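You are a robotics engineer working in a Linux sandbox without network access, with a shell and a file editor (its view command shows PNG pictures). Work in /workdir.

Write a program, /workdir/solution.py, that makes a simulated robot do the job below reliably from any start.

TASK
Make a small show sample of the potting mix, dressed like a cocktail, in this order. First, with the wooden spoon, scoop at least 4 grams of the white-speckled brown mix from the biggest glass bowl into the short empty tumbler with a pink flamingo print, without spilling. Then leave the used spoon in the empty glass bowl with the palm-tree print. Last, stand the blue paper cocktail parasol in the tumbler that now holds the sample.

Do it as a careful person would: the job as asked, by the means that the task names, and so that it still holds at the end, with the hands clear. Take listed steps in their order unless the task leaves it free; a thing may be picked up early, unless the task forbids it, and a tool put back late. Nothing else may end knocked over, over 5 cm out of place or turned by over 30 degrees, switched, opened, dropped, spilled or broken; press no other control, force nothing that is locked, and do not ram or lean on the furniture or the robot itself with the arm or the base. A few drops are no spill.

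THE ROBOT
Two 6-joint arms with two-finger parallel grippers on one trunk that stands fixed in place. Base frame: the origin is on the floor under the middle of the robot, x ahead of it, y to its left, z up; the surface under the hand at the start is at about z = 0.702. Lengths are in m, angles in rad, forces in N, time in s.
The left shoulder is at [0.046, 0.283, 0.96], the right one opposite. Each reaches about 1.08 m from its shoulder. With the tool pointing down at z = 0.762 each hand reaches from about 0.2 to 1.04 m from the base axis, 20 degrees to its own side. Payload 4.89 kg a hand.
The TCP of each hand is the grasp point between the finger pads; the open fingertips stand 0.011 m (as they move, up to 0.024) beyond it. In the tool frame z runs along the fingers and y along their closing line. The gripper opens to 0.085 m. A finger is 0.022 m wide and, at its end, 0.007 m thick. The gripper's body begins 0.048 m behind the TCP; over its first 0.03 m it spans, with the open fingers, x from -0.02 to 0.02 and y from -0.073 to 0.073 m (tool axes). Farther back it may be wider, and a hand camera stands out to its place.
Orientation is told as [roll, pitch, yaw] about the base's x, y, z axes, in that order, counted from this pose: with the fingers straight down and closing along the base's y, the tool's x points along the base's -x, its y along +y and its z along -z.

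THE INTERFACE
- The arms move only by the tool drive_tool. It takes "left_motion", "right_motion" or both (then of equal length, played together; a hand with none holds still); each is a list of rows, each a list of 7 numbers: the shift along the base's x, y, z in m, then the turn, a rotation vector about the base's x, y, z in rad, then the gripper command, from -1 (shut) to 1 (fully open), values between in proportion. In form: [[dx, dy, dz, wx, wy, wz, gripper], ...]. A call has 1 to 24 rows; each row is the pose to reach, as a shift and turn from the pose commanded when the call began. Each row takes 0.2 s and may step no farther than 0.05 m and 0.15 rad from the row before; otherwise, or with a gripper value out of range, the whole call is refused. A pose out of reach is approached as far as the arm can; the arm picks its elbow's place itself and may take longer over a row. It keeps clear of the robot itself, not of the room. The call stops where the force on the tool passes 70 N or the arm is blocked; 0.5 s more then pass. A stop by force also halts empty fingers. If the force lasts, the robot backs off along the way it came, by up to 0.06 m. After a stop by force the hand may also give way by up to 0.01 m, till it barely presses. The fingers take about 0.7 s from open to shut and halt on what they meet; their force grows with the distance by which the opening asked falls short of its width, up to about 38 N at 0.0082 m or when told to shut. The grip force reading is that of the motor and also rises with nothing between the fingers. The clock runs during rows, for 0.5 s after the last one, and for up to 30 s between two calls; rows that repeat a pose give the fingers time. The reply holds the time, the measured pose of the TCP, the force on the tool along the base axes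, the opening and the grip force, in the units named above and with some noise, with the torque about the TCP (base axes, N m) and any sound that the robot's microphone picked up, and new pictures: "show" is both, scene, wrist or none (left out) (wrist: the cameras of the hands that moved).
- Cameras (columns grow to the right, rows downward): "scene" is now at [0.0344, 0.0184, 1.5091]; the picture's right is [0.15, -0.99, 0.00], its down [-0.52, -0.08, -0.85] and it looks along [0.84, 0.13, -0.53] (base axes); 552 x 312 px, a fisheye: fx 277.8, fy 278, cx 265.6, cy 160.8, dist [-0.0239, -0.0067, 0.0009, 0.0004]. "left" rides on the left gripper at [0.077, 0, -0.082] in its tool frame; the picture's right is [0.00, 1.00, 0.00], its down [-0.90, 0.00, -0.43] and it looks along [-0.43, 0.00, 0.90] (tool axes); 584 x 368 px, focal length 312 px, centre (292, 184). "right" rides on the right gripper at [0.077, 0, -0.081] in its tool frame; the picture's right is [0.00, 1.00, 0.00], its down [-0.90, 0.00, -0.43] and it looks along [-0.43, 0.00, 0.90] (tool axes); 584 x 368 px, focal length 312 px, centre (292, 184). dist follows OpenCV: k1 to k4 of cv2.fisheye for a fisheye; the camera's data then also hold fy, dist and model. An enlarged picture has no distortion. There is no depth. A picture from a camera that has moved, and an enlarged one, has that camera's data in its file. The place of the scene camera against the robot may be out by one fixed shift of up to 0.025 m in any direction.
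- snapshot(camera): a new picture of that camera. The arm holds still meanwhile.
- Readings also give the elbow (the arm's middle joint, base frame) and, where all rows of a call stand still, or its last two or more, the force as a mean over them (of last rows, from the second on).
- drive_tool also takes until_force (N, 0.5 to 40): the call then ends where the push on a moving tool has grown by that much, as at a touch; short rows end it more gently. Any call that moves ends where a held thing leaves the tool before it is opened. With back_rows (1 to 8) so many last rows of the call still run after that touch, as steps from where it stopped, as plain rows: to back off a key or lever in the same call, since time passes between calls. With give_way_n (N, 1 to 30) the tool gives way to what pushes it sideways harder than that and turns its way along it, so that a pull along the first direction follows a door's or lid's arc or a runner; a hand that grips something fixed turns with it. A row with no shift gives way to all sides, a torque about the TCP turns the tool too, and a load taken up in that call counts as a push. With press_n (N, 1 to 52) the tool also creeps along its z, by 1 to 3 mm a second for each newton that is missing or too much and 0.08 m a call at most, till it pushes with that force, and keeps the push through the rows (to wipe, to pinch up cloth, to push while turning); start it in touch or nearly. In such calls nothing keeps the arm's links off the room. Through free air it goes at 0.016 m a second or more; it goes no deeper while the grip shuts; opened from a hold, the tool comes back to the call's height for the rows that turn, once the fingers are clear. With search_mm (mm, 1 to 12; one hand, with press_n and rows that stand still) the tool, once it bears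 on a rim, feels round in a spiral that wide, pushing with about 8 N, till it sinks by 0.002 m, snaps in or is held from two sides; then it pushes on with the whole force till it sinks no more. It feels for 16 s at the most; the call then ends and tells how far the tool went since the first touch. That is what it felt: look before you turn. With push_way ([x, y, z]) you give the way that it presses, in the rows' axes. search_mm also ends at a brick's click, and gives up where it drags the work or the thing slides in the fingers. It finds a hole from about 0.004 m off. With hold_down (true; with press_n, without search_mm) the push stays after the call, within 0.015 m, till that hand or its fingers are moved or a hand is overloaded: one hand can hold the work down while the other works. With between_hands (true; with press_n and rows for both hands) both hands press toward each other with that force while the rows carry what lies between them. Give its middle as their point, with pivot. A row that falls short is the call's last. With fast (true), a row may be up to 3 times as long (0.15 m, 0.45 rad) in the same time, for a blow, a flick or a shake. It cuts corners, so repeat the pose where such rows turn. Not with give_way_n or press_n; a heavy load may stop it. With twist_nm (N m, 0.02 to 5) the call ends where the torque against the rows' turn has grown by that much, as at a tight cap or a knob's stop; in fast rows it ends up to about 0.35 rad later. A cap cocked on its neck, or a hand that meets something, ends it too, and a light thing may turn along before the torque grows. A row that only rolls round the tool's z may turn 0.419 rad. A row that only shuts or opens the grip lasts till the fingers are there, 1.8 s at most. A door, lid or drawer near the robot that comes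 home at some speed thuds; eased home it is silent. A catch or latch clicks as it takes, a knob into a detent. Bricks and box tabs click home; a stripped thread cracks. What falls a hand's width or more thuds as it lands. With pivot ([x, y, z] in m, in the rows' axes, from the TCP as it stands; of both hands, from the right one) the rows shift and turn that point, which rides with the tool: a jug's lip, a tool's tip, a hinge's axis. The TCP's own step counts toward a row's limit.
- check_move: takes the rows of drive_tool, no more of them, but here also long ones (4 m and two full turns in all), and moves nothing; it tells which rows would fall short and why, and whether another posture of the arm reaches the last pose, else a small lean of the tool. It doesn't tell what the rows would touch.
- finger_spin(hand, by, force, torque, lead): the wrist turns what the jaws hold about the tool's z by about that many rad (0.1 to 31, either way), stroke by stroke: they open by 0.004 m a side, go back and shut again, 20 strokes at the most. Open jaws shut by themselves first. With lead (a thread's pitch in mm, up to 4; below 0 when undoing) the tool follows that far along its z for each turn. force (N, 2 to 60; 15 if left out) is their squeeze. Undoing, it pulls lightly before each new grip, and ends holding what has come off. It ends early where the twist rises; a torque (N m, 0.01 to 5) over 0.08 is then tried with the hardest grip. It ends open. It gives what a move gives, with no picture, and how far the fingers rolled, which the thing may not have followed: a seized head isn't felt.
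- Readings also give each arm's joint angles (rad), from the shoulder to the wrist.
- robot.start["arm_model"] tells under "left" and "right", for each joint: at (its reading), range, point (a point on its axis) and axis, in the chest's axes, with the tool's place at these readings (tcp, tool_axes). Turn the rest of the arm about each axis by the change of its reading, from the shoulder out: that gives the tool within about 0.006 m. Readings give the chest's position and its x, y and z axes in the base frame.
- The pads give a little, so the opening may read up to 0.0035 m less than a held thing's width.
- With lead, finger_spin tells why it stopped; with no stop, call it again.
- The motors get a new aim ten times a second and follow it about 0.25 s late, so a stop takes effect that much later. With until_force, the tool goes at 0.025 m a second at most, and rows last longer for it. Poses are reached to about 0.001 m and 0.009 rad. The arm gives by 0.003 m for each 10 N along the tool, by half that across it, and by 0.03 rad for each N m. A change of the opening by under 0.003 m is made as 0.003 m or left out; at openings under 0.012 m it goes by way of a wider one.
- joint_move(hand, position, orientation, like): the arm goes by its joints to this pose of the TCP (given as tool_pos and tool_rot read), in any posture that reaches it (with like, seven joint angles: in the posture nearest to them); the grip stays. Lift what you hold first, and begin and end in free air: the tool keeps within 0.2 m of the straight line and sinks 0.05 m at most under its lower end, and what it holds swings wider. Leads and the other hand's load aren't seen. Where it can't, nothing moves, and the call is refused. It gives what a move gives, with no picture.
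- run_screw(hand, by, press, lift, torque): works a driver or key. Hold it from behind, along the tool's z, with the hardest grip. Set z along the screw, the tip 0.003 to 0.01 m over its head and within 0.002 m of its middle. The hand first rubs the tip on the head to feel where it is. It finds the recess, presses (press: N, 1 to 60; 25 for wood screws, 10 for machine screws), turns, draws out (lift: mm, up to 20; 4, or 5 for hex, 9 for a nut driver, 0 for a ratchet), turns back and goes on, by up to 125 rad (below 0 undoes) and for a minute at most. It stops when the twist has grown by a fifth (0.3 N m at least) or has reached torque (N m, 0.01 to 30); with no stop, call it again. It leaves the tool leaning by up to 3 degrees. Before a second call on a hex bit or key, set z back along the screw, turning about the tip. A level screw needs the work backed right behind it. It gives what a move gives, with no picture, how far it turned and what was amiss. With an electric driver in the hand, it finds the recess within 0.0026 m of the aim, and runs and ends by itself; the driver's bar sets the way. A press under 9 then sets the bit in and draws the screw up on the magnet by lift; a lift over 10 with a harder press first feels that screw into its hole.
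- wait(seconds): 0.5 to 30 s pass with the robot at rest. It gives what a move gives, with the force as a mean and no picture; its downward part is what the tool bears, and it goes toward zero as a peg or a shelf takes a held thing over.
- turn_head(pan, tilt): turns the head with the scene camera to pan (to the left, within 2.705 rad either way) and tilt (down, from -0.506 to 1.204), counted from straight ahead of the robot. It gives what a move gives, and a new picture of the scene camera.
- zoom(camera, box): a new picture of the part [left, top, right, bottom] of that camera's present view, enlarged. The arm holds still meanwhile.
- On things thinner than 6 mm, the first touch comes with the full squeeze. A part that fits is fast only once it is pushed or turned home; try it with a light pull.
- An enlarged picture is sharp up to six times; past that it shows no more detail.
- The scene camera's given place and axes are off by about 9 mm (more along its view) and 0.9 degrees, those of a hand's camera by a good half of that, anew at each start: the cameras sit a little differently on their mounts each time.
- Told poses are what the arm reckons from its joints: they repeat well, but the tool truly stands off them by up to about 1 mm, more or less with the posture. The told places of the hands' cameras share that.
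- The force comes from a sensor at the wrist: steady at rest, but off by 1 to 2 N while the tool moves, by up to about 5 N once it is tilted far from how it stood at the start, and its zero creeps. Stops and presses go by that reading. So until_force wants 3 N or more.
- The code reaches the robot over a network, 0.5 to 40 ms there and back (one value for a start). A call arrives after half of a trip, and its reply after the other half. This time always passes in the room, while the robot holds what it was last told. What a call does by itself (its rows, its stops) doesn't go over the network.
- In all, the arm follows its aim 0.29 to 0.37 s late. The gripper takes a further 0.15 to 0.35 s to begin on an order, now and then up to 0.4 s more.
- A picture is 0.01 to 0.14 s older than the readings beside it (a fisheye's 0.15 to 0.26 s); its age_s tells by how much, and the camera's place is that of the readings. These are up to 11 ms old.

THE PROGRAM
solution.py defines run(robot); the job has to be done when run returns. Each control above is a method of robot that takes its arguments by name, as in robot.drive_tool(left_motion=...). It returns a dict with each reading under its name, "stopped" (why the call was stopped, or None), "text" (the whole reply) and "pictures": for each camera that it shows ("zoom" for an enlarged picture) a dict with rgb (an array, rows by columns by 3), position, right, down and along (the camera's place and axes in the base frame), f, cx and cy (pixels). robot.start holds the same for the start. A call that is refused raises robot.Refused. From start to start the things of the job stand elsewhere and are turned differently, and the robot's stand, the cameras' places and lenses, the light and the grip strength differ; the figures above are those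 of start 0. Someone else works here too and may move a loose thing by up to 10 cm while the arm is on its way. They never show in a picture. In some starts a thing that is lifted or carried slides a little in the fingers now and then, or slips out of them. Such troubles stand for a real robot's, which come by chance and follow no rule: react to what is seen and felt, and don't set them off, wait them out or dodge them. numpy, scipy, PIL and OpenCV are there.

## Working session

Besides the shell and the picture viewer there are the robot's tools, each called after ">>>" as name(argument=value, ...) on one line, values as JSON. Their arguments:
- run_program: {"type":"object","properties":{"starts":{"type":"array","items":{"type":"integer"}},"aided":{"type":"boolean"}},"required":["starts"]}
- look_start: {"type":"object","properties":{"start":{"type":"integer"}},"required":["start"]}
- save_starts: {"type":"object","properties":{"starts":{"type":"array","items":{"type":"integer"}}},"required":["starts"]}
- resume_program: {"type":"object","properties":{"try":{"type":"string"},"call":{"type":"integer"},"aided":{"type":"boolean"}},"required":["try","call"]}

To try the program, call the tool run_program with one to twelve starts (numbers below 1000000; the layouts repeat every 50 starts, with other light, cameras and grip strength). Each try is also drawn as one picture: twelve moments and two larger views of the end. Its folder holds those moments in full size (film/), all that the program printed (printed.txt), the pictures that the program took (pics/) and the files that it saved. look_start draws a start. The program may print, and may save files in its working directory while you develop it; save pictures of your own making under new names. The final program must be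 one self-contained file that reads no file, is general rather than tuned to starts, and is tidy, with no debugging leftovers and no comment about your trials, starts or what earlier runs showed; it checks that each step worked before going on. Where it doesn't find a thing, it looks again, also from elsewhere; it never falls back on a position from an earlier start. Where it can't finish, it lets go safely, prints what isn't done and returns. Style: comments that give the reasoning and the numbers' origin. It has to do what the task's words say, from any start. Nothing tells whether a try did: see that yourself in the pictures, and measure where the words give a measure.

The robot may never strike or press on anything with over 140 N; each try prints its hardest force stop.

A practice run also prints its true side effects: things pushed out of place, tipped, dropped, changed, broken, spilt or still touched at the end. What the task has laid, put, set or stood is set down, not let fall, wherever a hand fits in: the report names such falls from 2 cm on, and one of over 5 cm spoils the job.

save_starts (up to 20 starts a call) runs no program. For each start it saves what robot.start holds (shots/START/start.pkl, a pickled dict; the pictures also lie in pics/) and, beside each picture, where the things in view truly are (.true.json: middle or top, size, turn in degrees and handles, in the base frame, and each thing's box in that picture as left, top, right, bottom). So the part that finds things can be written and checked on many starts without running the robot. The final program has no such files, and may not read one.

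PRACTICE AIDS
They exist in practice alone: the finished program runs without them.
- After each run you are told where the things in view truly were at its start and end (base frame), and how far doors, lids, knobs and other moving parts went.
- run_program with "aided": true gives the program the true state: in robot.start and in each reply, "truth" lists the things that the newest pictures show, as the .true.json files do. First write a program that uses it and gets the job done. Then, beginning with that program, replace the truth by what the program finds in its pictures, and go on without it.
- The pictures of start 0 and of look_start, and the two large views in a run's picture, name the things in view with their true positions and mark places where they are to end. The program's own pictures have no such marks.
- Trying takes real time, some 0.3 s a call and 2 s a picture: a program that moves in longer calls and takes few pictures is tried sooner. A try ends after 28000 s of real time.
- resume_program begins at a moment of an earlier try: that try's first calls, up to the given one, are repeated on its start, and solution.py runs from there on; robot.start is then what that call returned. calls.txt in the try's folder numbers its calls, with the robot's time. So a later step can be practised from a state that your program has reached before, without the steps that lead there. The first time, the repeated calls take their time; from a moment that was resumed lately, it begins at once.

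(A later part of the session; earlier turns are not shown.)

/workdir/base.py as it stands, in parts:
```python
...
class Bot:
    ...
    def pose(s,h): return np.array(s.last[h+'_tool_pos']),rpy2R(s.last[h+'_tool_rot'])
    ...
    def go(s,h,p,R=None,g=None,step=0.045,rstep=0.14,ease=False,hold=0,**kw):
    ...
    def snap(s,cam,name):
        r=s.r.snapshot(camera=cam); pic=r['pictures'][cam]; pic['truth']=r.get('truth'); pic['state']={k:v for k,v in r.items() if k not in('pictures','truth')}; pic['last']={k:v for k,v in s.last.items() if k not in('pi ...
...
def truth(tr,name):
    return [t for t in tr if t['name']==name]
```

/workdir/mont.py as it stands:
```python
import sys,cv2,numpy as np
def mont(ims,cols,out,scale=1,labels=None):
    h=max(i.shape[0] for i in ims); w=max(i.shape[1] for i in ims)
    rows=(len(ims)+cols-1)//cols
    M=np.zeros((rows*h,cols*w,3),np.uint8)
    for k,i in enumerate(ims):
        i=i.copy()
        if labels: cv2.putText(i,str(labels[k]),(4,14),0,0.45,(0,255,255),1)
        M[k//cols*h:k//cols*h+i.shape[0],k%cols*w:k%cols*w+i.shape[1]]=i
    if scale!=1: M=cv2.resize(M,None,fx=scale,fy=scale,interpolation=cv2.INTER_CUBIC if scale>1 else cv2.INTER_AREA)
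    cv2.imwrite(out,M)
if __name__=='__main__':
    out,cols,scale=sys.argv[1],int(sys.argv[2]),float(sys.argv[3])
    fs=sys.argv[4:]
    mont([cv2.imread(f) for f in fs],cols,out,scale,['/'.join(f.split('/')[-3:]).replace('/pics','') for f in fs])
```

>>> run_program(starts=[2,6,7,8], aided=true)

```text
start 2: the program ran to its end; ended at 124 s after 81 calls; force stops 0; side effects: none; picture: runs/012_start2/film.png
truly, at the start (base frame, m): wooden spoon middle [0.595, -0.165, 0.71], turned 88.0 degrees; big palm-print bowl middle [0.95, -0.106, 0.758], turned -90.0 degrees; flamingo tumbler middle [0.448, 0.01, 0.745], turned -57.0 degrees; medium palm-print bowl middle [0.725, -0.175, 0.742], turned -85.0 degrees; paper cocktail parasol middle [0.971, 0.119, 0.83], turned -85.0 degrees; plain glass tumbler middle [0.665, 0.325, 0.745], turned -20.0 degrees; small flamingo bowl middle [0.76, 0.195, 0.738], turned -35.0 degrees; palm-print tumbler middle [0.79, 0.335, 0.745], turned 0.0 degrees; flour scoop middle [0.615, 0.13, 0.723], turned -86.0 degrees; small nursery pot middle [0.645, -0.42, 0.744], turned -90.0 degrees; potted climbing plant middle [0.84, -0.37, 0.815], turned -90.0 degrees; small palm-print bowl middle [0.775, 0.025, 0.738], turned -70.0 degrees; potted tradescantia middle [0.959, 0.258, 0.863], turned -90.0 degrees
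truly, at the end (base frame, m): wooden spoon middle [0.654, -0.209, 0.789], turned 26.0 degrees; big palm-print bowl middle [0.95, -0.106, 0.758], turned -90.0 degrees; flamingo tumbler middle [0.448, 0.01, 0.745], turned -57.0 degrees; medium palm-print bowl middle [0.725, -0.175, 0.742], turned -85.0 degrees; paper cocktail parasol middle [0.434, 0.01, 0.756], turned -85.0 degrees; small nursery pot middle [0.645, -0.42, 0.744], turned -90.0 degrees; flour scoop middle [0.615, 0.13, 0.723], turned -86.0 degrees; left table drawer middle [0.505, 0.007, 0.597], slid to 0.0 (shut 0.0, open 0.3); potted climbing plant middle [0.84, -0.37, 0.815], turned -90.0 degrees; small palm-print bowl middle [0.775, 0.025, 0.738], turned -70.0 degrees; small flamingo bowl middle [0.76, 0.195, 0.738], turned -35.0 degrees
truly, parts that move: left table drawer slides from 0 (shut) to 300 (open) mm: 0 at the start, 0 to 0 on the way, 0 at the end; right table drawer slides from 0 (shut) to 300 (open) mm: 0 at the start, 0 to 0 on the way, 0 at the end; pull-out reading board slides from 0 (shut) to 150 (open) mm: 150 at the start, 150 to 150 on the way, 150 at the end
, -0.08] o 0.0125 45.0 err [-0.0002 -0.0002  0.0001]
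 INHAND grip 25.2 [72.6  0.1  2.5] [12.6 -0.3  0.2] 2 0.0125
 INHAND lift 27.7 [72.6  0.3  2. ] [12.6  0.   0.8] 2 0.0125
loaded 43.1 [('big palm-', [0.95, -0.106, 0.758], -90.0, 0)]
 INHAND loaded 43.1 [72.6  0.2  4.2] [13.7  0.1  1.2] 4 0.0121
 INHAND shed 49.7 [72.6  0.1  4. ] [13.6 -0.   1.5] 5 0.0121
 t 52.8 [0.4483, 0.1264, 0.9826] [0.0, -0.252, -1.567] F [0.7, -0.4, 0.0] T [0.05, 0.1, -0.03] o 0.085 0.0 err [ 0.0004 -0.0005 -0.0001]
p0 62.5 [('flamingo ', [0.448, 0.01, 0.745], -57.0, 0)]
 INHAND p0 62.5 [72.2 -0.2  3.6] [13.2  0.1  0.8] 5 0.0121
 INHAND poured 75.8 [72.4  0.6  2.9] [12.4 -0.   1. ] 54 0.0121
 t 84.0 [0.6261, 0.0281, 0.9582] [-0.005, -0.497, -1.202] F [0.6, -0.5, -0.4] T [0.0, 0.05, -0.01] o 0.085 0.0 err [-0.      0.0002 -0.0005]
m1 88.5 [('wooden sp', [0.65, -0.21, 0.795], 25.0, 25), ('medium pa', [0.725, -0.175, 0.742], -85.0, 0)]
 t 88.5 [0.5892, -0.2386, 0.8468] [0.0, -0.039, 0.436] F [-0.2, -0.1, 0.0] T [0.02, 0.01, 0.0] o 0.0121 45.0 err [ 0.0005 -0.0001 -0.    ]
m2 91.8 [('wooden sp', [0.654, -0.209, 0.789], 26.0, 34), ('medium pa', [0.725, -0.175, 0.742], -85.0, 0)]
k0 101.3 [('paper coc', [0.971, 0.119, 0.83], -85.0, 28)]
 t 104.6 [0.9395, 0.1173, 0.8907] [0.0, -0.49, -0.002] F [-0.6, 0.6, 0.6] T [-0.1, -0.03, 0.0] o 0.0203 0.2 err [0.0004 0.0003 0.0001]
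 t 106.7 [0.9394, 0.1174, 0.891] [0.001, -0.492, -0.002] F [-0.6, 0.9, 1.2] T [-0.06, -0.01, 0.01] o 0.0031 39.8 err [0.0003 0.0004 0.0004]
k3 106.7 [('paper coc', [0.972, 0.119, 0.831], -86.0, 29)]
k4 110.0 [('paper coc', [0.915, 0.117, 0.936], -86.0, 29)]
 t 110.0 [0.8825, 0.1166, 0.9957] [0.0, -0.49, -0.002] F [-0.8, 0.6, 0.3] T [-0.06, -0.08, -0.01] o 0.0031 39.3 err [-0.0002 -0.0004 -0.0008]
k5 112.7 [('paper coc', [0.449, 0.01, 0.902], -86.0, 1), ('flamingo ', [0.448, 0.01, 0.745], -57.0, 0)]
 t 112.7 [0.448, 0.0101, 0.9702] [-0.004, -0.001, -0.002] F [0.6, 0.4, 0.2] T [-0.04, 0.11, 0.0] o 0.0031 40.1 err [0.     0.0001 0.0002]
 t 117.3 [0.4484, 0.0098, 0.8699] [-0.004, -0.001, -0.002] F [0.3, 0.5, 0.6] T [-0.06, 0.04, 0.02] o 0.0031 40.3 err [ 0.0004 -0.0002 -0.0001]
 t 120.8 [0.4483, 0.0099, 0.8303] [-0.004, -0.001, -0.002] F [-0.2, -0.2, 0.2] T [0.02, -0.04, 0.03] o 0.0031 40.0 err [ 0.0003 -0.0001 -0.0002]
k8 120.8 [('paper coc', [0.449, 0.01, 0.762], -86.0, 1), ('flamingo ', [0.448, 0.01, 0.745], -57.0, 0)]
k9 124.4 [('paper coc', [0.434, 0.01, 0.756], -85.0, 28), ('flamingo ', [0.448, 0.01, 0.745], -57.0, 0)]

start 6: the program ran to its end; ended at 122 s after 81 calls; force stops 0; side effects: none; picture: runs/012_start6/film.png
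truly, at the start (base frame, m): wooden spoon middle [0.595, -0.065, 0.71], turned 88.0 degrees; big palm-print bowl middle [0.95, -0.006, 0.758], turned -90.0 degrees; flamingo tumbler middle [0.491, 0.088, 0.745], turned -26.0 degrees; medium palm-print bowl middle [0.725, -0.075, 0.742], turned -85.0 degrees; paper cocktail parasol middle [0.971, 0.219, 0.83], turned -85.0 degrees; flour scoop middle [0.615, 0.23, 0.723], turned -86.0 degrees; plain glass tumbler middle [0.665, 0.425, 0.745], turned -20.0 degrees; small flamingo bowl middle [0.76, 0.295, 0.738], turned -35.0 degrees; small palm-print bowl middle [0.775, 0.125, 0.738], turned -70.0 degrees; small nursery pot middle [0.645, -0.32, 0.744], turned -90.0 degrees; palm-print tumbler middle [0.79, 0.435, 0.745], turned 0.0 degrees; potted climbing plant middle [0.84, -0.27, 0.815], turned -90.0 degrees; left table drawer middle [0.505, 0.107, 0.597], slid to 0.0 (shut 0.0, open 0.3)
truly, at the end (base frame, m): wooden spoon middle [0.655, -0.109, 0.788], turned 25.0 degrees; big palm-print bowl middle [0.95, -0.006, 0.758], turned -90.0 degrees; flamingo tumbler middle [0.491, 0.088, 0.745], turned -26.0 degrees; medium palm-print bowl middle [0.725, -0.075, 0.742], turned -85.0 degrees; paper cocktail parasol middle [0.48, 0.089, 0.758], turned -87.0 degrees; small nursery pot middle [0.645, -0.32, 0.744], turned -90.0 degrees; flour scoop middle [0.615, 0.23, 0.723], turned -86.0 degrees; left table drawer middle [0.505, 0.107, 0.597], slid to 0.0 (shut 0.0, open 0.3); potted climbing plant middle [0.84, -0.27, 0.815], turned -90.0 degrees; small palm-print bowl middle [0.775, 0.125, 0.738], turned -70.0 degrees; small flamingo bowl middle [0.76, 0.295, 0.738], turned -35.0 degrees
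truly, parts that move: left table drawer slides from 0 (shut) to 300 (open) mm: 0 at the start, 0 to 0 on the way, 0 at the end; right table drawer slides from 0 (shut) to 300 (open) mm: 0 at the start, 0 to 0 on the way, 0 at the end; kitchen scale tare button slides from 0 (shut) to 2 (open) mm: -0 at the start, -0 to -0 on the way, -0 at the end; pull-out reading board slides from 0 (shut) to 150 (open) mm: 150 at the start, 150 to 150 on the way, 150 at the end
.7 err [ 0.0002 -0.0001  0.0003]
 INHAND grip 24.1 [72.6  0.2  2.1] [12.5  0.3 -0.2] 2 0.0125
 INHAND lift 26.6 [72.8  0.   1.6] [12.8  0.2  0.4] 3 0.0125
loaded 41.8 [('big palm-', [0.95, -0.006, 0.758], -90.0, 0)]
 INHAND loaded 41.8 [72.3  0.5 -0.8] [12.8  0.5  0.1] 7 0.012
 INHAND shed 48.4 [73.  -0.1 -2. ] [13.5 -0.1 -0.7] 7 0.012
 t 51.5 [0.4902, 0.2045, 0.9832] [0.0, -0.251, -1.573] F [-0.2, -1.1, 0.9] T [0.17, -0.03, 0.0] o 0.0852 0.0 err [-0.0007 -0.0004  0.0005]
p0 61.1 [('flamingo ', [0.491, 0.088, 0.745], -26.0, 0)]
 INHAND p0 61.1 [73.1 -0.6 -1.1] [13.1 -0.7 -0.9] 7 0.012
 INHAND poured 74.7 [72.1 -0.5 -2. ] [13.1 -0.4 -0.8] 58 0.012
 t 82.3 [0.626, 0.1281, 0.9589] [-0.002, -0.499, -1.204] F [-0.4, -1.1, 1.1] T [0.16, -0.04, 0.07] o 0.0852 0.0 err [-0.0001  0.0002  0.0002]
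m1 86.9 [('wooden sp', [0.649, -0.111, 0.792], 25.0, 28), ('medium pa', [0.725, -0.075, 0.742], -85.0, 0)]
 t 86.9 [0.5886, -0.1386, 0.8474] [-0.002, -0.038, 0.438] F [0.0, -0.4, 0.8] T [0.1, -0.14, 0.0] o 0.012 29.8 err [-0.0001 -0.0001  0.0006]
m2 90.3 [('wooden sp', [0.655, -0.109, 0.788], 25.0, 33), ('medium pa', [0.725, -0.075, 0.742], -85.0, 0)]
k0 99.5 [('paper coc', [0.971, 0.219, 0.83], -85.0, 28)]
 t 102.7 [0.9387, 0.2173, 0.8905] [0.0, -0.487, -0.003] F [-0.9, -0.7, 0.0] T [0.05, -0.12, 0.04] o 0.0204 0.0 err [-0.0004  0.0003 -0.0001]
 t 104.8 [0.9386, 0.2174, 0.8907] [0.002, -0.487, -0.003] F [-1.2, 0.3, 0.7] T [0.0, -0.14, 0.0] o 0.0036 25.4 err [-0.0005  0.0004  0.0001]
k3 104.8 [('paper coc', [0.972, 0.219, 0.831], -86.0, 29)]
k4 108.1 [('paper coc', [0.915, 0.218, 0.937], -86.0, 29)]
 t 108.1 [0.8822, 0.2171, 0.9971] [0.0, -0.487, -0.003] F [-0.4, -0.5, 0.5] T [0.05, -0.03, 0.01] o 0.0031 25.4 err [-0.0005  0.0001  0.0006]
k5 110.8 [('paper coc', [0.492, 0.089, 0.902], -86.0, 1), ('flamingo ', [0.491, 0.088, 0.745], -26.0, 0)]
 t 110.8 [0.4909, 0.0881, 0.9698] [-0.002, -0.004, -0.004] F [-0.3, -1.2, 0.5] T [0.16, -0.03, -0.02] o 0.0031 25.9 err [-0.0001  0.0001 -0.0002]
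 t 115.4 [0.4905, 0.0878, 0.8707] [-0.002, -0.004, -0.004] F [-0.9, -0.8, 0.5] T [0.09, -0.12, 0.0] o 0.0031 25.8 err [-0.0005 -0.0002  0.0007]
 t 118.9 [0.4907, 0.0874, 0.8305] [-0.002, -0.004, -0.004] F [0.5, -0.5, 0.8] T [0.05, 0.06, 0.0] o 0.0031 25.2 err [-0.0003 -0.0006  0.    ]
k8 118.9 [('paper coc', [0.492, 0.088, 0.763], -86.0, 1), ('flamingo ', [0.491, 0.088, 0.745], -26.0, 0)]
k9 122.3 [('paper coc', [0.48, 0.089, 0.758], -87.0, 19), ('flamingo ', [0.491, 0.088, 0.745], -26.0, 0)]

start 7: the program ran to its end; ended at 128 s after 81 calls; force stops 0; side effects: none; picture: runs/012_start7/film.png
truly, at the start (base frame, m): wooden spoon middle [0.569, -0.176, 0.71], turned -88.0 degrees; big palm-print bowl middle [0.95, -0.105, 0.758], turned -90.0 degrees; flamingo tumbler middle [0.384, -0.041, 0.745], turned -170.0 degrees; medium palm-print bowl middle [0.725, -0.175, 0.742], turned -85.0 degrees; paper cocktail parasol middle [0.971, 0.12, 0.83], turned -85.0 degrees; small nursery pot middle [0.645, -0.42, 0.744], turned -90.0 degrees; potted climbing plant middle [0.84, -0.37, 0.815], turned -90.0 degrees; flour scoop middle [0.615, 0.13, 0.723], turned -86.0 degrees; kitchen scale middle [0.685, -0.625, 0.711], turned -90.0 degrees; plain glass tumbler middle [0.665, 0.325, 0.745], turned -20.0 degrees; kitchen scale tare button middle [0.599, -0.68, 0.721], slid to -0.0 (shut 0.0, open 0.002); small flamingo bowl middle [0.76, 0.195, 0.738], turned -35.0 degrees; small palm-print bowl middle [0.775, 0.025, 0.738], turned -70.0 degrees; palm-print tumbler middle [0.79, 0.335, 0.745], turned 0.0 degrees
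truly, at the end (base frame, m): wooden spoon middle [0.655, -0.209, 0.788], turned 26.0 degrees; flamingo tumbler middle [0.384, -0.041, 0.745], turned -170.0 degrees; medium palm-print bowl middle [0.725, -0.175, 0.742], turned -85.0 degrees; paper cocktail parasol middle [0.38, -0.05, 0.76], turned -85.0 degrees; small nursery pot middle [0.645, -0.42, 0.744], turned -90.0 degrees; left table drawer middle [0.505, 0.007, 0.597], slid to 0.0 (shut 0.0, open 0.3); flour scoop middle [0.615, 0.13, 0.723], turned -86.0 degrees
truly, parts that move: kitchen scale tare button slides from 0 (shut) to 2 (open) mm: -0 at the start, -0 to -0 on the way, -0 at the end; left table drawer slides from 0 (shut) to 300 (open) mm: 0 at the start, 0 to 0 on the way, 0 at the end; right table drawer slides from 0 (shut) to 300 (open) mm: 0 at the start, 0 to 0 on the way, 0 at the end; pull-out reading board slides from 0 (shut) to 150 (open) mm: 150 at the start, 150 to 150 on the way, 150 at the end
.8  0.4 -0. ] 2 0.0125
loaded 46.2 [('big palm-', [0.95, -0.105, 0.758], -90.0, 0)]
 INHAND loaded 46.2 [73.4  0.5  4.2] [13.5  0.5  1.1] 6 0.012
 INHAND shed 52.7 [73.   0.2  3.8] [14.  -0.2  0.7] 6 0.012
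 t 55.9 [0.3836, 0.0757, 0.9831] [0.002, -0.247, -1.567] F [1.1, 1.0, 0.8] T [-0.13, 0.16, -0.04] o 0.0853 0.0 err [-0.0003 -0.0002  0.0004]
p0 65.4 [('flamingo ', [0.384, -0.041, 0.745], -170.0, 0)]
 INHAND p0 65.4 [73.1 -0.6 -1.2] [13.1  0.4 -0.9] 6 0.012
 INHAND poured 78.8 [72.4  0.2 -1.3] [13.3  0.1 -0.4] 58 0.012
 t 86.7 [0.6262, 0.0277, 0.9584] [-0.003, -0.494, -1.199] F [0.5, 0.1, 1.4] T [0.01, 0.08, -0.05] o 0.0853 0.1 err [ 0.0001 -0.0002 -0.0003]
m1 91.2 [('wooden sp', [0.649, -0.211, 0.791], 25.0, 28), ('medium pa', [0.725, -0.175, 0.742], -85.0, 0)]
 t 91.2 [0.5893, -0.2383, 0.8477] [-0.002, -0.037, 0.436] F [-0.2, -0.2, 1.9] T [0.05, -0.13, 0.01] o 0.012 43.4 err [0.0006 0.0002 0.0009]
m2 94.5 [('wooden sp', [0.655, -0.209, 0.788], 26.0, 33), ('medium pa', [0.725, -0.175, 0.742], -85.0, 0)]
k0 104.8 [('paper coc', [0.971, 0.12, 0.83], -85.0, 28)]
 t 108.0 [0.939, 0.1187, 0.8914] [0.0, -0.49, 0.0] F [-0.3, -0.4, 0.5] T [0.06, -0.05, 0.04] o 0.0203 0.0 err [-0.0001  0.0007  0.0008]
 t 110.1 [0.9391, 0.1187, 0.8904] [0.0, -0.49, 0.0] F [-0.7, 0.3, 0.9] T [0.01, -0.06, 0.0] o 0.0031 38.3 err [ 0.      0.0007 -0.0002]
k3 110.1 [('paper coc', [0.972, 0.119, 0.831], -86.0, 29)]
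k4 113.3 [('paper coc', [0.917, 0.118, 0.934], -86.0, 29)]
 t 113.3 [0.8825, 0.118, 0.9962] [0.0, -0.49, 0.0] F [0.1, 0.3, 1.0] T [-0.02, 0.05, -0.05] o 0.0031 39.2 err [-0.0002  0.     -0.0003]
k5 116.4 [('paper coc', [0.384, -0.041, 0.899], -86.0, 1), ('flamingo ', [0.384, -0.041, 0.745], -170.0, 0)]
 t 116.4 [0.3832, -0.0409, 0.9707] [0.002, 0.0, -0.002] F [0.2, 0.4, 0.1] T [-0.03, 0.05, 0.01] o 0.0031 38.3 err [-0.0008  0.0001  0.0007]
 t 120.9 [0.3845, -0.041, 0.8702] [0.002, 0.0, -0.002] F [0.0, 0.6, 0.9] T [-0.08, 0.0, 0.02] o 0.0031 38.6 err [0.0005 0.     0.0002]
STOP stopped in row 14 (left hand): the force on the tool changed by as much as was asked; the commanded pose now lies on the row's line, as far along as the tool got []
 t 124.5 [0.3844, -0.0408, 0.8324] [0.002, 0.0, -0.002] F [0.5, 0.9, 2.0] T [-0.13, 0.05, 0.03] o 0.0031 38.3 err [0. 0. 0.]
k8 124.5 [('paper coc', [0.385, -0.041, 0.761], -86.0, 1), ('flamingo ', [0.384, -0.041, 0.745], -170.0, 0)]
k9 127.8 [('paper coc', [0.38, -0.05, 0.76], -85.0, 13), ('flamingo ', [0.384, -0.041, 0.745], -170.0, 0)]

start 8: the program ran to its end; ended at 126 s after 81 calls; force stops 0; side effects: empty tumbler tipped; spilled 5 ml or g; empty tumbler was pushed out of place; something was spilt; picture: runs/012_start8/film.png
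truly, at the start (base frame, m): wooden spoon middle [0.505, -0.204, 0.71], turned -83.0 degrees; big palm-print bowl middle [0.9, -0.106, 0.758], turned -90.0 degrees; flamingo tumbler middle [0.387, -0.084, 0.745], turned 21.0 degrees; medium palm-print bowl middle [0.675, -0.175, 0.742], turned -85.0 degrees; paper cocktail parasol middle [0.921, 0.119, 0.83], turned -85.0 degrees; flour scoop middle [0.565, 0.13, 0.723], turned -86.0 degrees; small nursery pot middle [0.595, -0.42, 0.744], turned -90.0 degrees; small palm-print bowl middle [0.725, 0.025, 0.738], turned -70.0 degrees; small flamingo bowl middle [0.71, 0.195, 0.738], turned -35.0 degrees; potted climbing plant middle [0.79, -0.37, 0.815], turned -90.0 degrees; plain glass tumbler middle [0.615, 0.325, 0.745], turned -20.0 degrees; palm-print tumbler middle [0.74, 0.335, 0.745], turned 0.0 degrees; tall flamingo glass middle [0.929, 0.12, 0.782], turned -90.0 degrees; potted tradescantia middle [0.909, 0.258, 0.863], turned -90.0 degrees
truly, at the end (base frame, m): wooden spoon middle [0.605, -0.209, 0.788], turned 26.0 degrees; flamingo tumbler middle [0.308, -0.064, 0.736], turned 71.0 degrees; medium palm-print bowl middle [0.675, -0.175, 0.742], turned -85.0 degrees; paper cocktail parasol middle [0.35, -0.206, 0.745], turned 43.0 degrees; small nursery pot middle [0.595, -0.42, 0.744], turned -90.0 degrees; potted climbing plant middle [0.79, -0.37, 0.815], turned -90.0 degrees; flour scoop middle [0.565, 0.13, 0.723], turned -86.0 degrees; left table drawer middle [0.455, 0.007, 0.597], slid to 0.0 (shut 0.0, open 0.3); small palm-print bowl middle [0.725, 0.025, 0.738], turned -70.0 degrees
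truly, parts that move: left table drawer slides from 0 (shut) to 300 (open) mm: 0 at the start, 0 to 0 on the way, 0 at the end; right table drawer slides from 0 (shut) to 300 (open) mm: 0 at the start, 0 to 0 on the way, 0 at the end; pull-out reading board slides from 0 (shut) to 150 (open) mm: 150 at the start, 150 to 150 on the way, 150 at the end
INHAND lift 28.4 [72.5 -0.8 -1.8] [13.1 -0.5 -0.7] 4 0.0124
loaded 44.4 [('big palm-', [0.9, -0.106, 0.758], -90.0, 0)]
 INHAND loaded 44.4 [72.   0.6 -4. ] [12.8  0.4 -1.3] 7 0.012
 INHAND shed 51.0 [72.5 -0.6 -4. ] [12.6  0.6 -1.1] 7 0.012
 t 54.2 [0.3863, 0.0328, 0.9824] [0.0, -0.246, -1.573] F [-0.1, 0.5, -0.1] T [-0.08, -0.02, 0.02] o 0.0853 0.0 err [-0.0006 -0.0001 -0.0003]
p0 63.9 [('flamingo ', [0.308, -0.064, 0.736], 71.0, 86)]
 INHAND p0 63.9 [ 70.   -1.2 -23.2] [12.  -0.2 -6.1] 19 0.012
 INHAND poured 77.2 [ 69.6  -1.1 -23.5] [11.9 -0.1 -6.7] 74 0.012
 t 85.4 [0.5758, 0.0284, 0.9589] [-0.002, -0.499, -1.199] F [-0.8, 0.0, 0.6] T [0.02, -0.09, 0.06] o 0.0853 0.1 err [-0.0003  0.0005  0.0002]
m1 90.0 [('wooden sp', [0.598, -0.211, 0.792], 25.0, 27), ('medium pa', [0.675, -0.175, 0.742], -85.0, 0)]
 t 90.0 [0.5388, -0.2391, 0.8471] [0.002, -0.033, 0.435] F [0.1, 0.1, 0.5] T [0.02, -0.08, 0.03] o 0.012 20.3 err [ 0.0001 -0.0006  0.0003]
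m2 93.2 [('wooden sp', [0.605, -0.209, 0.788], 26.0, 33), ('medium pa', [0.675, -0.175, 0.742], -85.0, 0)]
k0 103.1 [('paper coc', [0.921, 0.119, 0.83], -85.0, 28)]
 t 106.4 [0.8888, 0.1166, 0.8905] [0.0, -0.487, -0.003] F [-0.5, 0.3, 1.7] T [-0.06, 0.05, -0.03] o 0.0199 0.1 err [-0.0003 -0.0004 -0.0001]
 t 108.3 [0.8887, 0.1167, 0.8907] [0.002, -0.487, -0.003] F [-0.4, 0.4, 2.5] T [0.01, 0.09, -0.01] o 0.0032 15.4 err [-0.0004 -0.0003  0.0001]
k3 108.3 [('paper coc', [0.921, 0.119, 0.831], -85.0, 28)]
k4 111.6 [('paper coc', [0.868, 0.117, 0.936], -86.0, 30)]
 t 111.6 [0.8325, 0.1176, 0.997] [0.0, -0.487, -0.003] F [-0.3, 0.1, 1.7] T [-0.04, 0.07, -0.02] o 0.0032 15.1 err [-0.0002  0.0006  0.0005]
STOP stopped in row 11 (left hand): the held thing left the tool; the commanded pose is now the measured one []
k5 114.7 [('paper coc', [0.384, -0.098, 0.747], -79.0, 26), ('flamingo ', [0.308, -0.064, 0.736], 71.0, 86)]
 t 114.7 [0.3871, -0.0841, 0.9703] [0.0, -0.002, -0.002] F [0.2, 0.0, 0.7] T [0.01, 0.03, 0.0] o 0.0 16.4 err [0. 0. 0.]
 t 119.3 [0.3876, -0.0844, 0.8702] [0.0, -0.002, -0.002] F [0.5, 0.1, 0.4] T [-0.01, 0.06, 0.01] o 0.0 16.0 err [ 0.0006 -0.0004  0.0002]
 t 122.8 [0.3873, -0.0843, 0.8308] [0.0, -0.002, -0.002] F [0.6, 0.6, 0.8] T [-0.08, 0.08, 0.01] o 0.0 15.8 err [ 0.0003 -0.0003  0.0003]
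k8 122.8 [('paper coc', [0.35, -0.206, 0.745], 43.0, 148), ('flamingo ', [0.308, -0.064, 0.736], 71.0, 86)]
k9 126.2 [('paper coc', [0.35, -0.206, 0.745], 43.0, 148), ('flamingo ', [0.308, -0.064, 0.736], 71.0, 86)]
```

```bash
cd /workdir/runs/012_start8; head -8 printed.txt | cut -c1-200; python3 ../../mont.py ../../view/a.png 4 0.7 gripped.png lifted.png shed.png own0.png p0w.png k3z.png k4.png k5.png
```

```text
above 17.9 [('wooden sp', [0.505, -0.204, 0.71], -83.0, 0), ('medium pa', [0.675, -0.175, 0.742], -85.0, 0)]
low 20.1 [('wooden sp', [0.505, -0.204, 0.71], -83.0, 0), ('medium pa', [0.675, -0.175, 0.742], -85.0, 0)]
STOP stopped in row 11 (right hand): the force on the tool changed by as much as was asked; the commanded pose now lies on the row's line, as far along as the tool got []
touch t 22.9 [0.4949, -0.121, 0.728] [0.0, -0.492, -1.449] F [-0.8, -0.2, 1.5] T [0.05, -0.16, 0.03] o 0.0283 0.1 err [0. 0. 0.]
[ 0.49481994 -0.12109006  0.72874927]
gripped t 25.9 [0.4946, -0.1211, 0.7289] [0.0, -0.492, -1.447] F [-0.8, 0.3, 1.1] T [-0.03, -0.16, 0.03] o 0.0124 19.8 err [-0.0003 -0.0001 -0.0001]
 INHAND grip 25.9 [72.5  0.1  1.6] [12.9 -0.6 -0.2] 2 0.0124
 INHAND lift 28.4 [72.5 -0.8 -1.8] [13.1 -0.5 -0.7] 4 0.0124
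```

View /workdir/view/a.png

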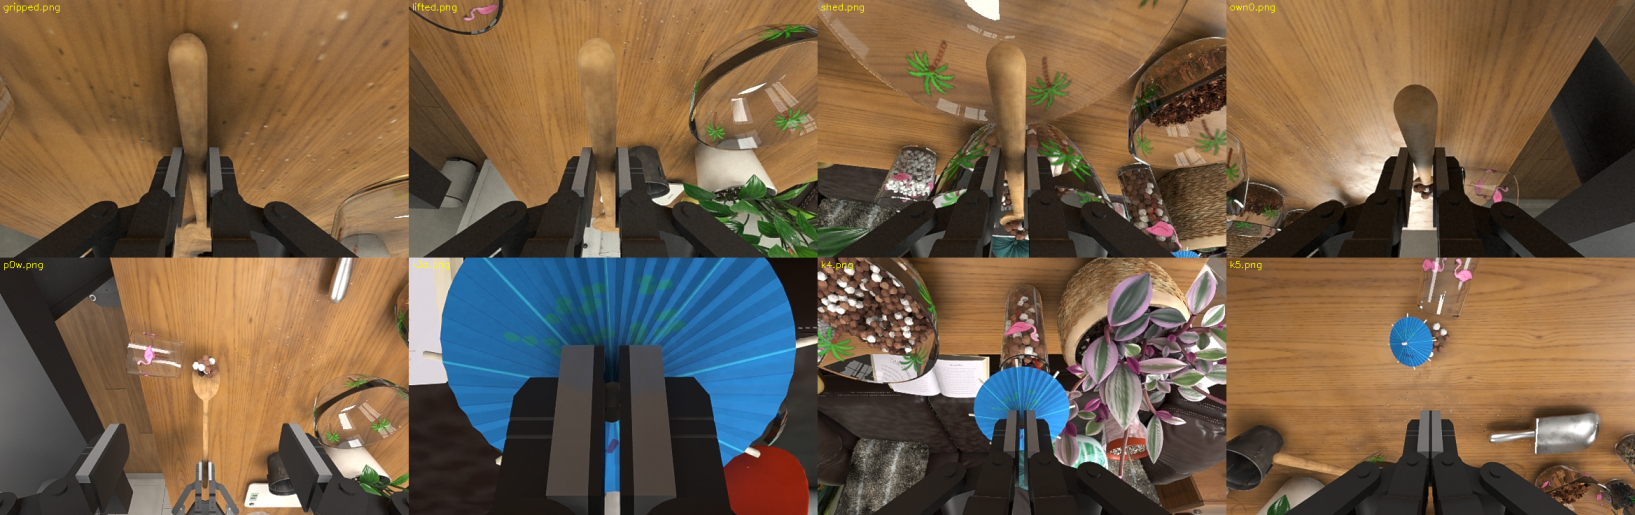

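```bash
cd /workdir; grep -n "" runs/012_start8/calls.txt | sed -n '22,26p;68,74p' | cut -d: -f2 | tr '\n' ';'; cat > ex7.py <<'E'
def run(robot):
    b=Bot(robot); b.g['left']=-1.; prev=[None]
    def log(tag,r):
        t=truth(r['truth'],'paper cocktail parasol'); p,R=b.pose('left')
        v=np.round(R.T@(np.array(t[0]['centre'])-p)*1000) if t else None
        print(tag,r['time_s'],v,t and t[0]['tilt'],r['left_opening'],r['left_finger_force'])
        return r['left_opening']>0.001
    b.snap('left','a')
    p,R=b.cmd['left']; log('start',b.go('left',p))
    for k in range(3): log('lift',b.go('left',p-R[:,2]*0.04*(k+1),step=0.01))
    for k in range(5):
        if not log('wait',robot.wait(seconds=4)): return
    p=b.cmd['left'][0]
    for k in range(8):
        if not log('move',b.go('left',p-[0.2*((k+1)%2),0,0])): return
E
cat base.py ex7.py > solution.py
```

```text
22 25.9 s drive_tool;23 25.9 s snapshot;24 28.4 s drive_tool;25 28.4 s snapshot;26 31.7 s drive_tool;68 106.4 s zoom;69 108.3 s drive_tool;70 108.3 s zoom;71 111.6 s drive_tool;72 111.6 s snapshot;73 114.7 s drive_tool;74 114.8 s snapshot;
```

>>> resume_program(try="012_start8", call=69, aided=true)

```text
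start 8: the program ran to its end; ended at 142 s after 13 calls; force stops 0; side effects: empty tumbler tipped; spilled 5 ml or g; empty tumbler was pushed out of place; parasol was dropped, not set down; something was spilt; picture: runs/013_start8/film.png
truly, at the start (base frame, m): wooden spoon middle [0.505, -0.204, 0.71], turned -83.0 degrees; big palm-print bowl middle [0.9, -0.106, 0.758], turned -90.0 degrees; flamingo tumbler middle [0.387, -0.084, 0.745], turned 21.0 degrees; medium palm-print bowl middle [0.675, -0.175, 0.742], turned -85.0 degrees; paper cocktail parasol middle [0.921, 0.119, 0.83], turned -85.0 degrees; flour scoop middle [0.565, 0.13, 0.723], turned -86.0 degrees; small nursery pot middle [0.595, -0.42, 0.744], turned -90.0 degrees; small palm-print bowl middle [0.725, 0.025, 0.738], turned -70.0 degrees; small flamingo bowl middle [0.71, 0.195, 0.738], turned -35.0 degrees; potted climbing plant middle [0.79, -0.37, 0.815], turned -90.0 degrees; plain glass tumbler middle [0.615, 0.325, 0.745], turned -20.0 degrees; palm-print tumbler middle [0.74, 0.335, 0.745], turned 0.0 degrees; tall flamingo glass middle [0.929, 0.12, 0.782], turned -90.0 degrees; potted tradescantia middle [0.909, 0.258, 0.863], turned -90.0 degrees
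truly, at the end (base frame, m): wooden spoon middle [0.605, -0.209, 0.788], turned 26.0 degrees; big palm-print bowl middle [0.9, -0.106, 0.758], turned -90.0 degrees; flamingo tumbler middle [0.308, -0.064, 0.736], turned 71.0 degrees; medium palm-print bowl middle [0.675, -0.175, 0.742], turned -85.0 degrees; paper cocktail parasol middle [0.792, 0.122, 0.722], turned 159.0 degrees; small flamingo bowl middle [0.71, 0.195, 0.738], turned -35.0 degrees; flour scoop middle [0.565, 0.13, 0.723], turned -86.0 degrees; small palm-print bowl middle [0.725, 0.025, 0.738], turned -70.0 degrees; plain glass tumbler middle [0.615, 0.325, 0.745], turned -20.0 degrees; flamingo stirrer middle [0.936, 0.128, 0.808], turned -89.0 degrees; spotted paper straw middle [0.94, 0.114, 0.826], turned -93.0 degrees; palm-print tumbler middle [0.74, 0.335, 0.745], turned 0.0 degrees; tall flamingo glass middle [0.929, 0.12, 0.782], turned -90.0 degrees; small nursery pot middle [0.595, -0.42, 0.744], turned -90.0 degrees; potted tradescantia middle [0.909, 0.258, 0.863], turned -90.0 degrees; potted climbing plant middle [0.79, -0.37, 0.815], turned -90.0 degrees
truly, parts that move: left table drawer slides from 0 (shut) to 300 (open) mm: 0 at the start, 0 to 0 on the way, 0 at the end; right table drawer slides from 0 (shut) to 300 (open) mm: 0 at the start, 0 to 0 on the way, 0 at the end
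start 109.2 [-1.  2. 68.] 28 0.0032 15.8
lift 110.9 [-0. -0. 69.] 28 0.0032 15.6
lift 112.4 [-0. -0. 70.] 28 0.0032 16.0
lift 114.1 [-0. -1. 71.] 28 0.0032 15.5
wait 118.6 [-1. -1. 70.] 28 0.0032 15.8
wait 123.1 [-1. -1. 70.] 28 0.0032 15.1
wait 127.6 [-1. -1. 70.] 28 0.0032 15.5
wait 132.1 [-0. -1. 71.] 28 0.0032 15.1
wait 136.6 [-0. -1. 71.] 28 0.0032 15.4
move 138.3 [-0. -0. 70.] 28 0.0032 14.9
move 140.0 [-0. -1. 70.] 28 0.0032 15.2
STOP stopped in row 5 (left hand): the held thing left the tool; the commanded pose is now the measured one []
move 141.7 [-10.   5. 317.] 69 0.0 16.6
```

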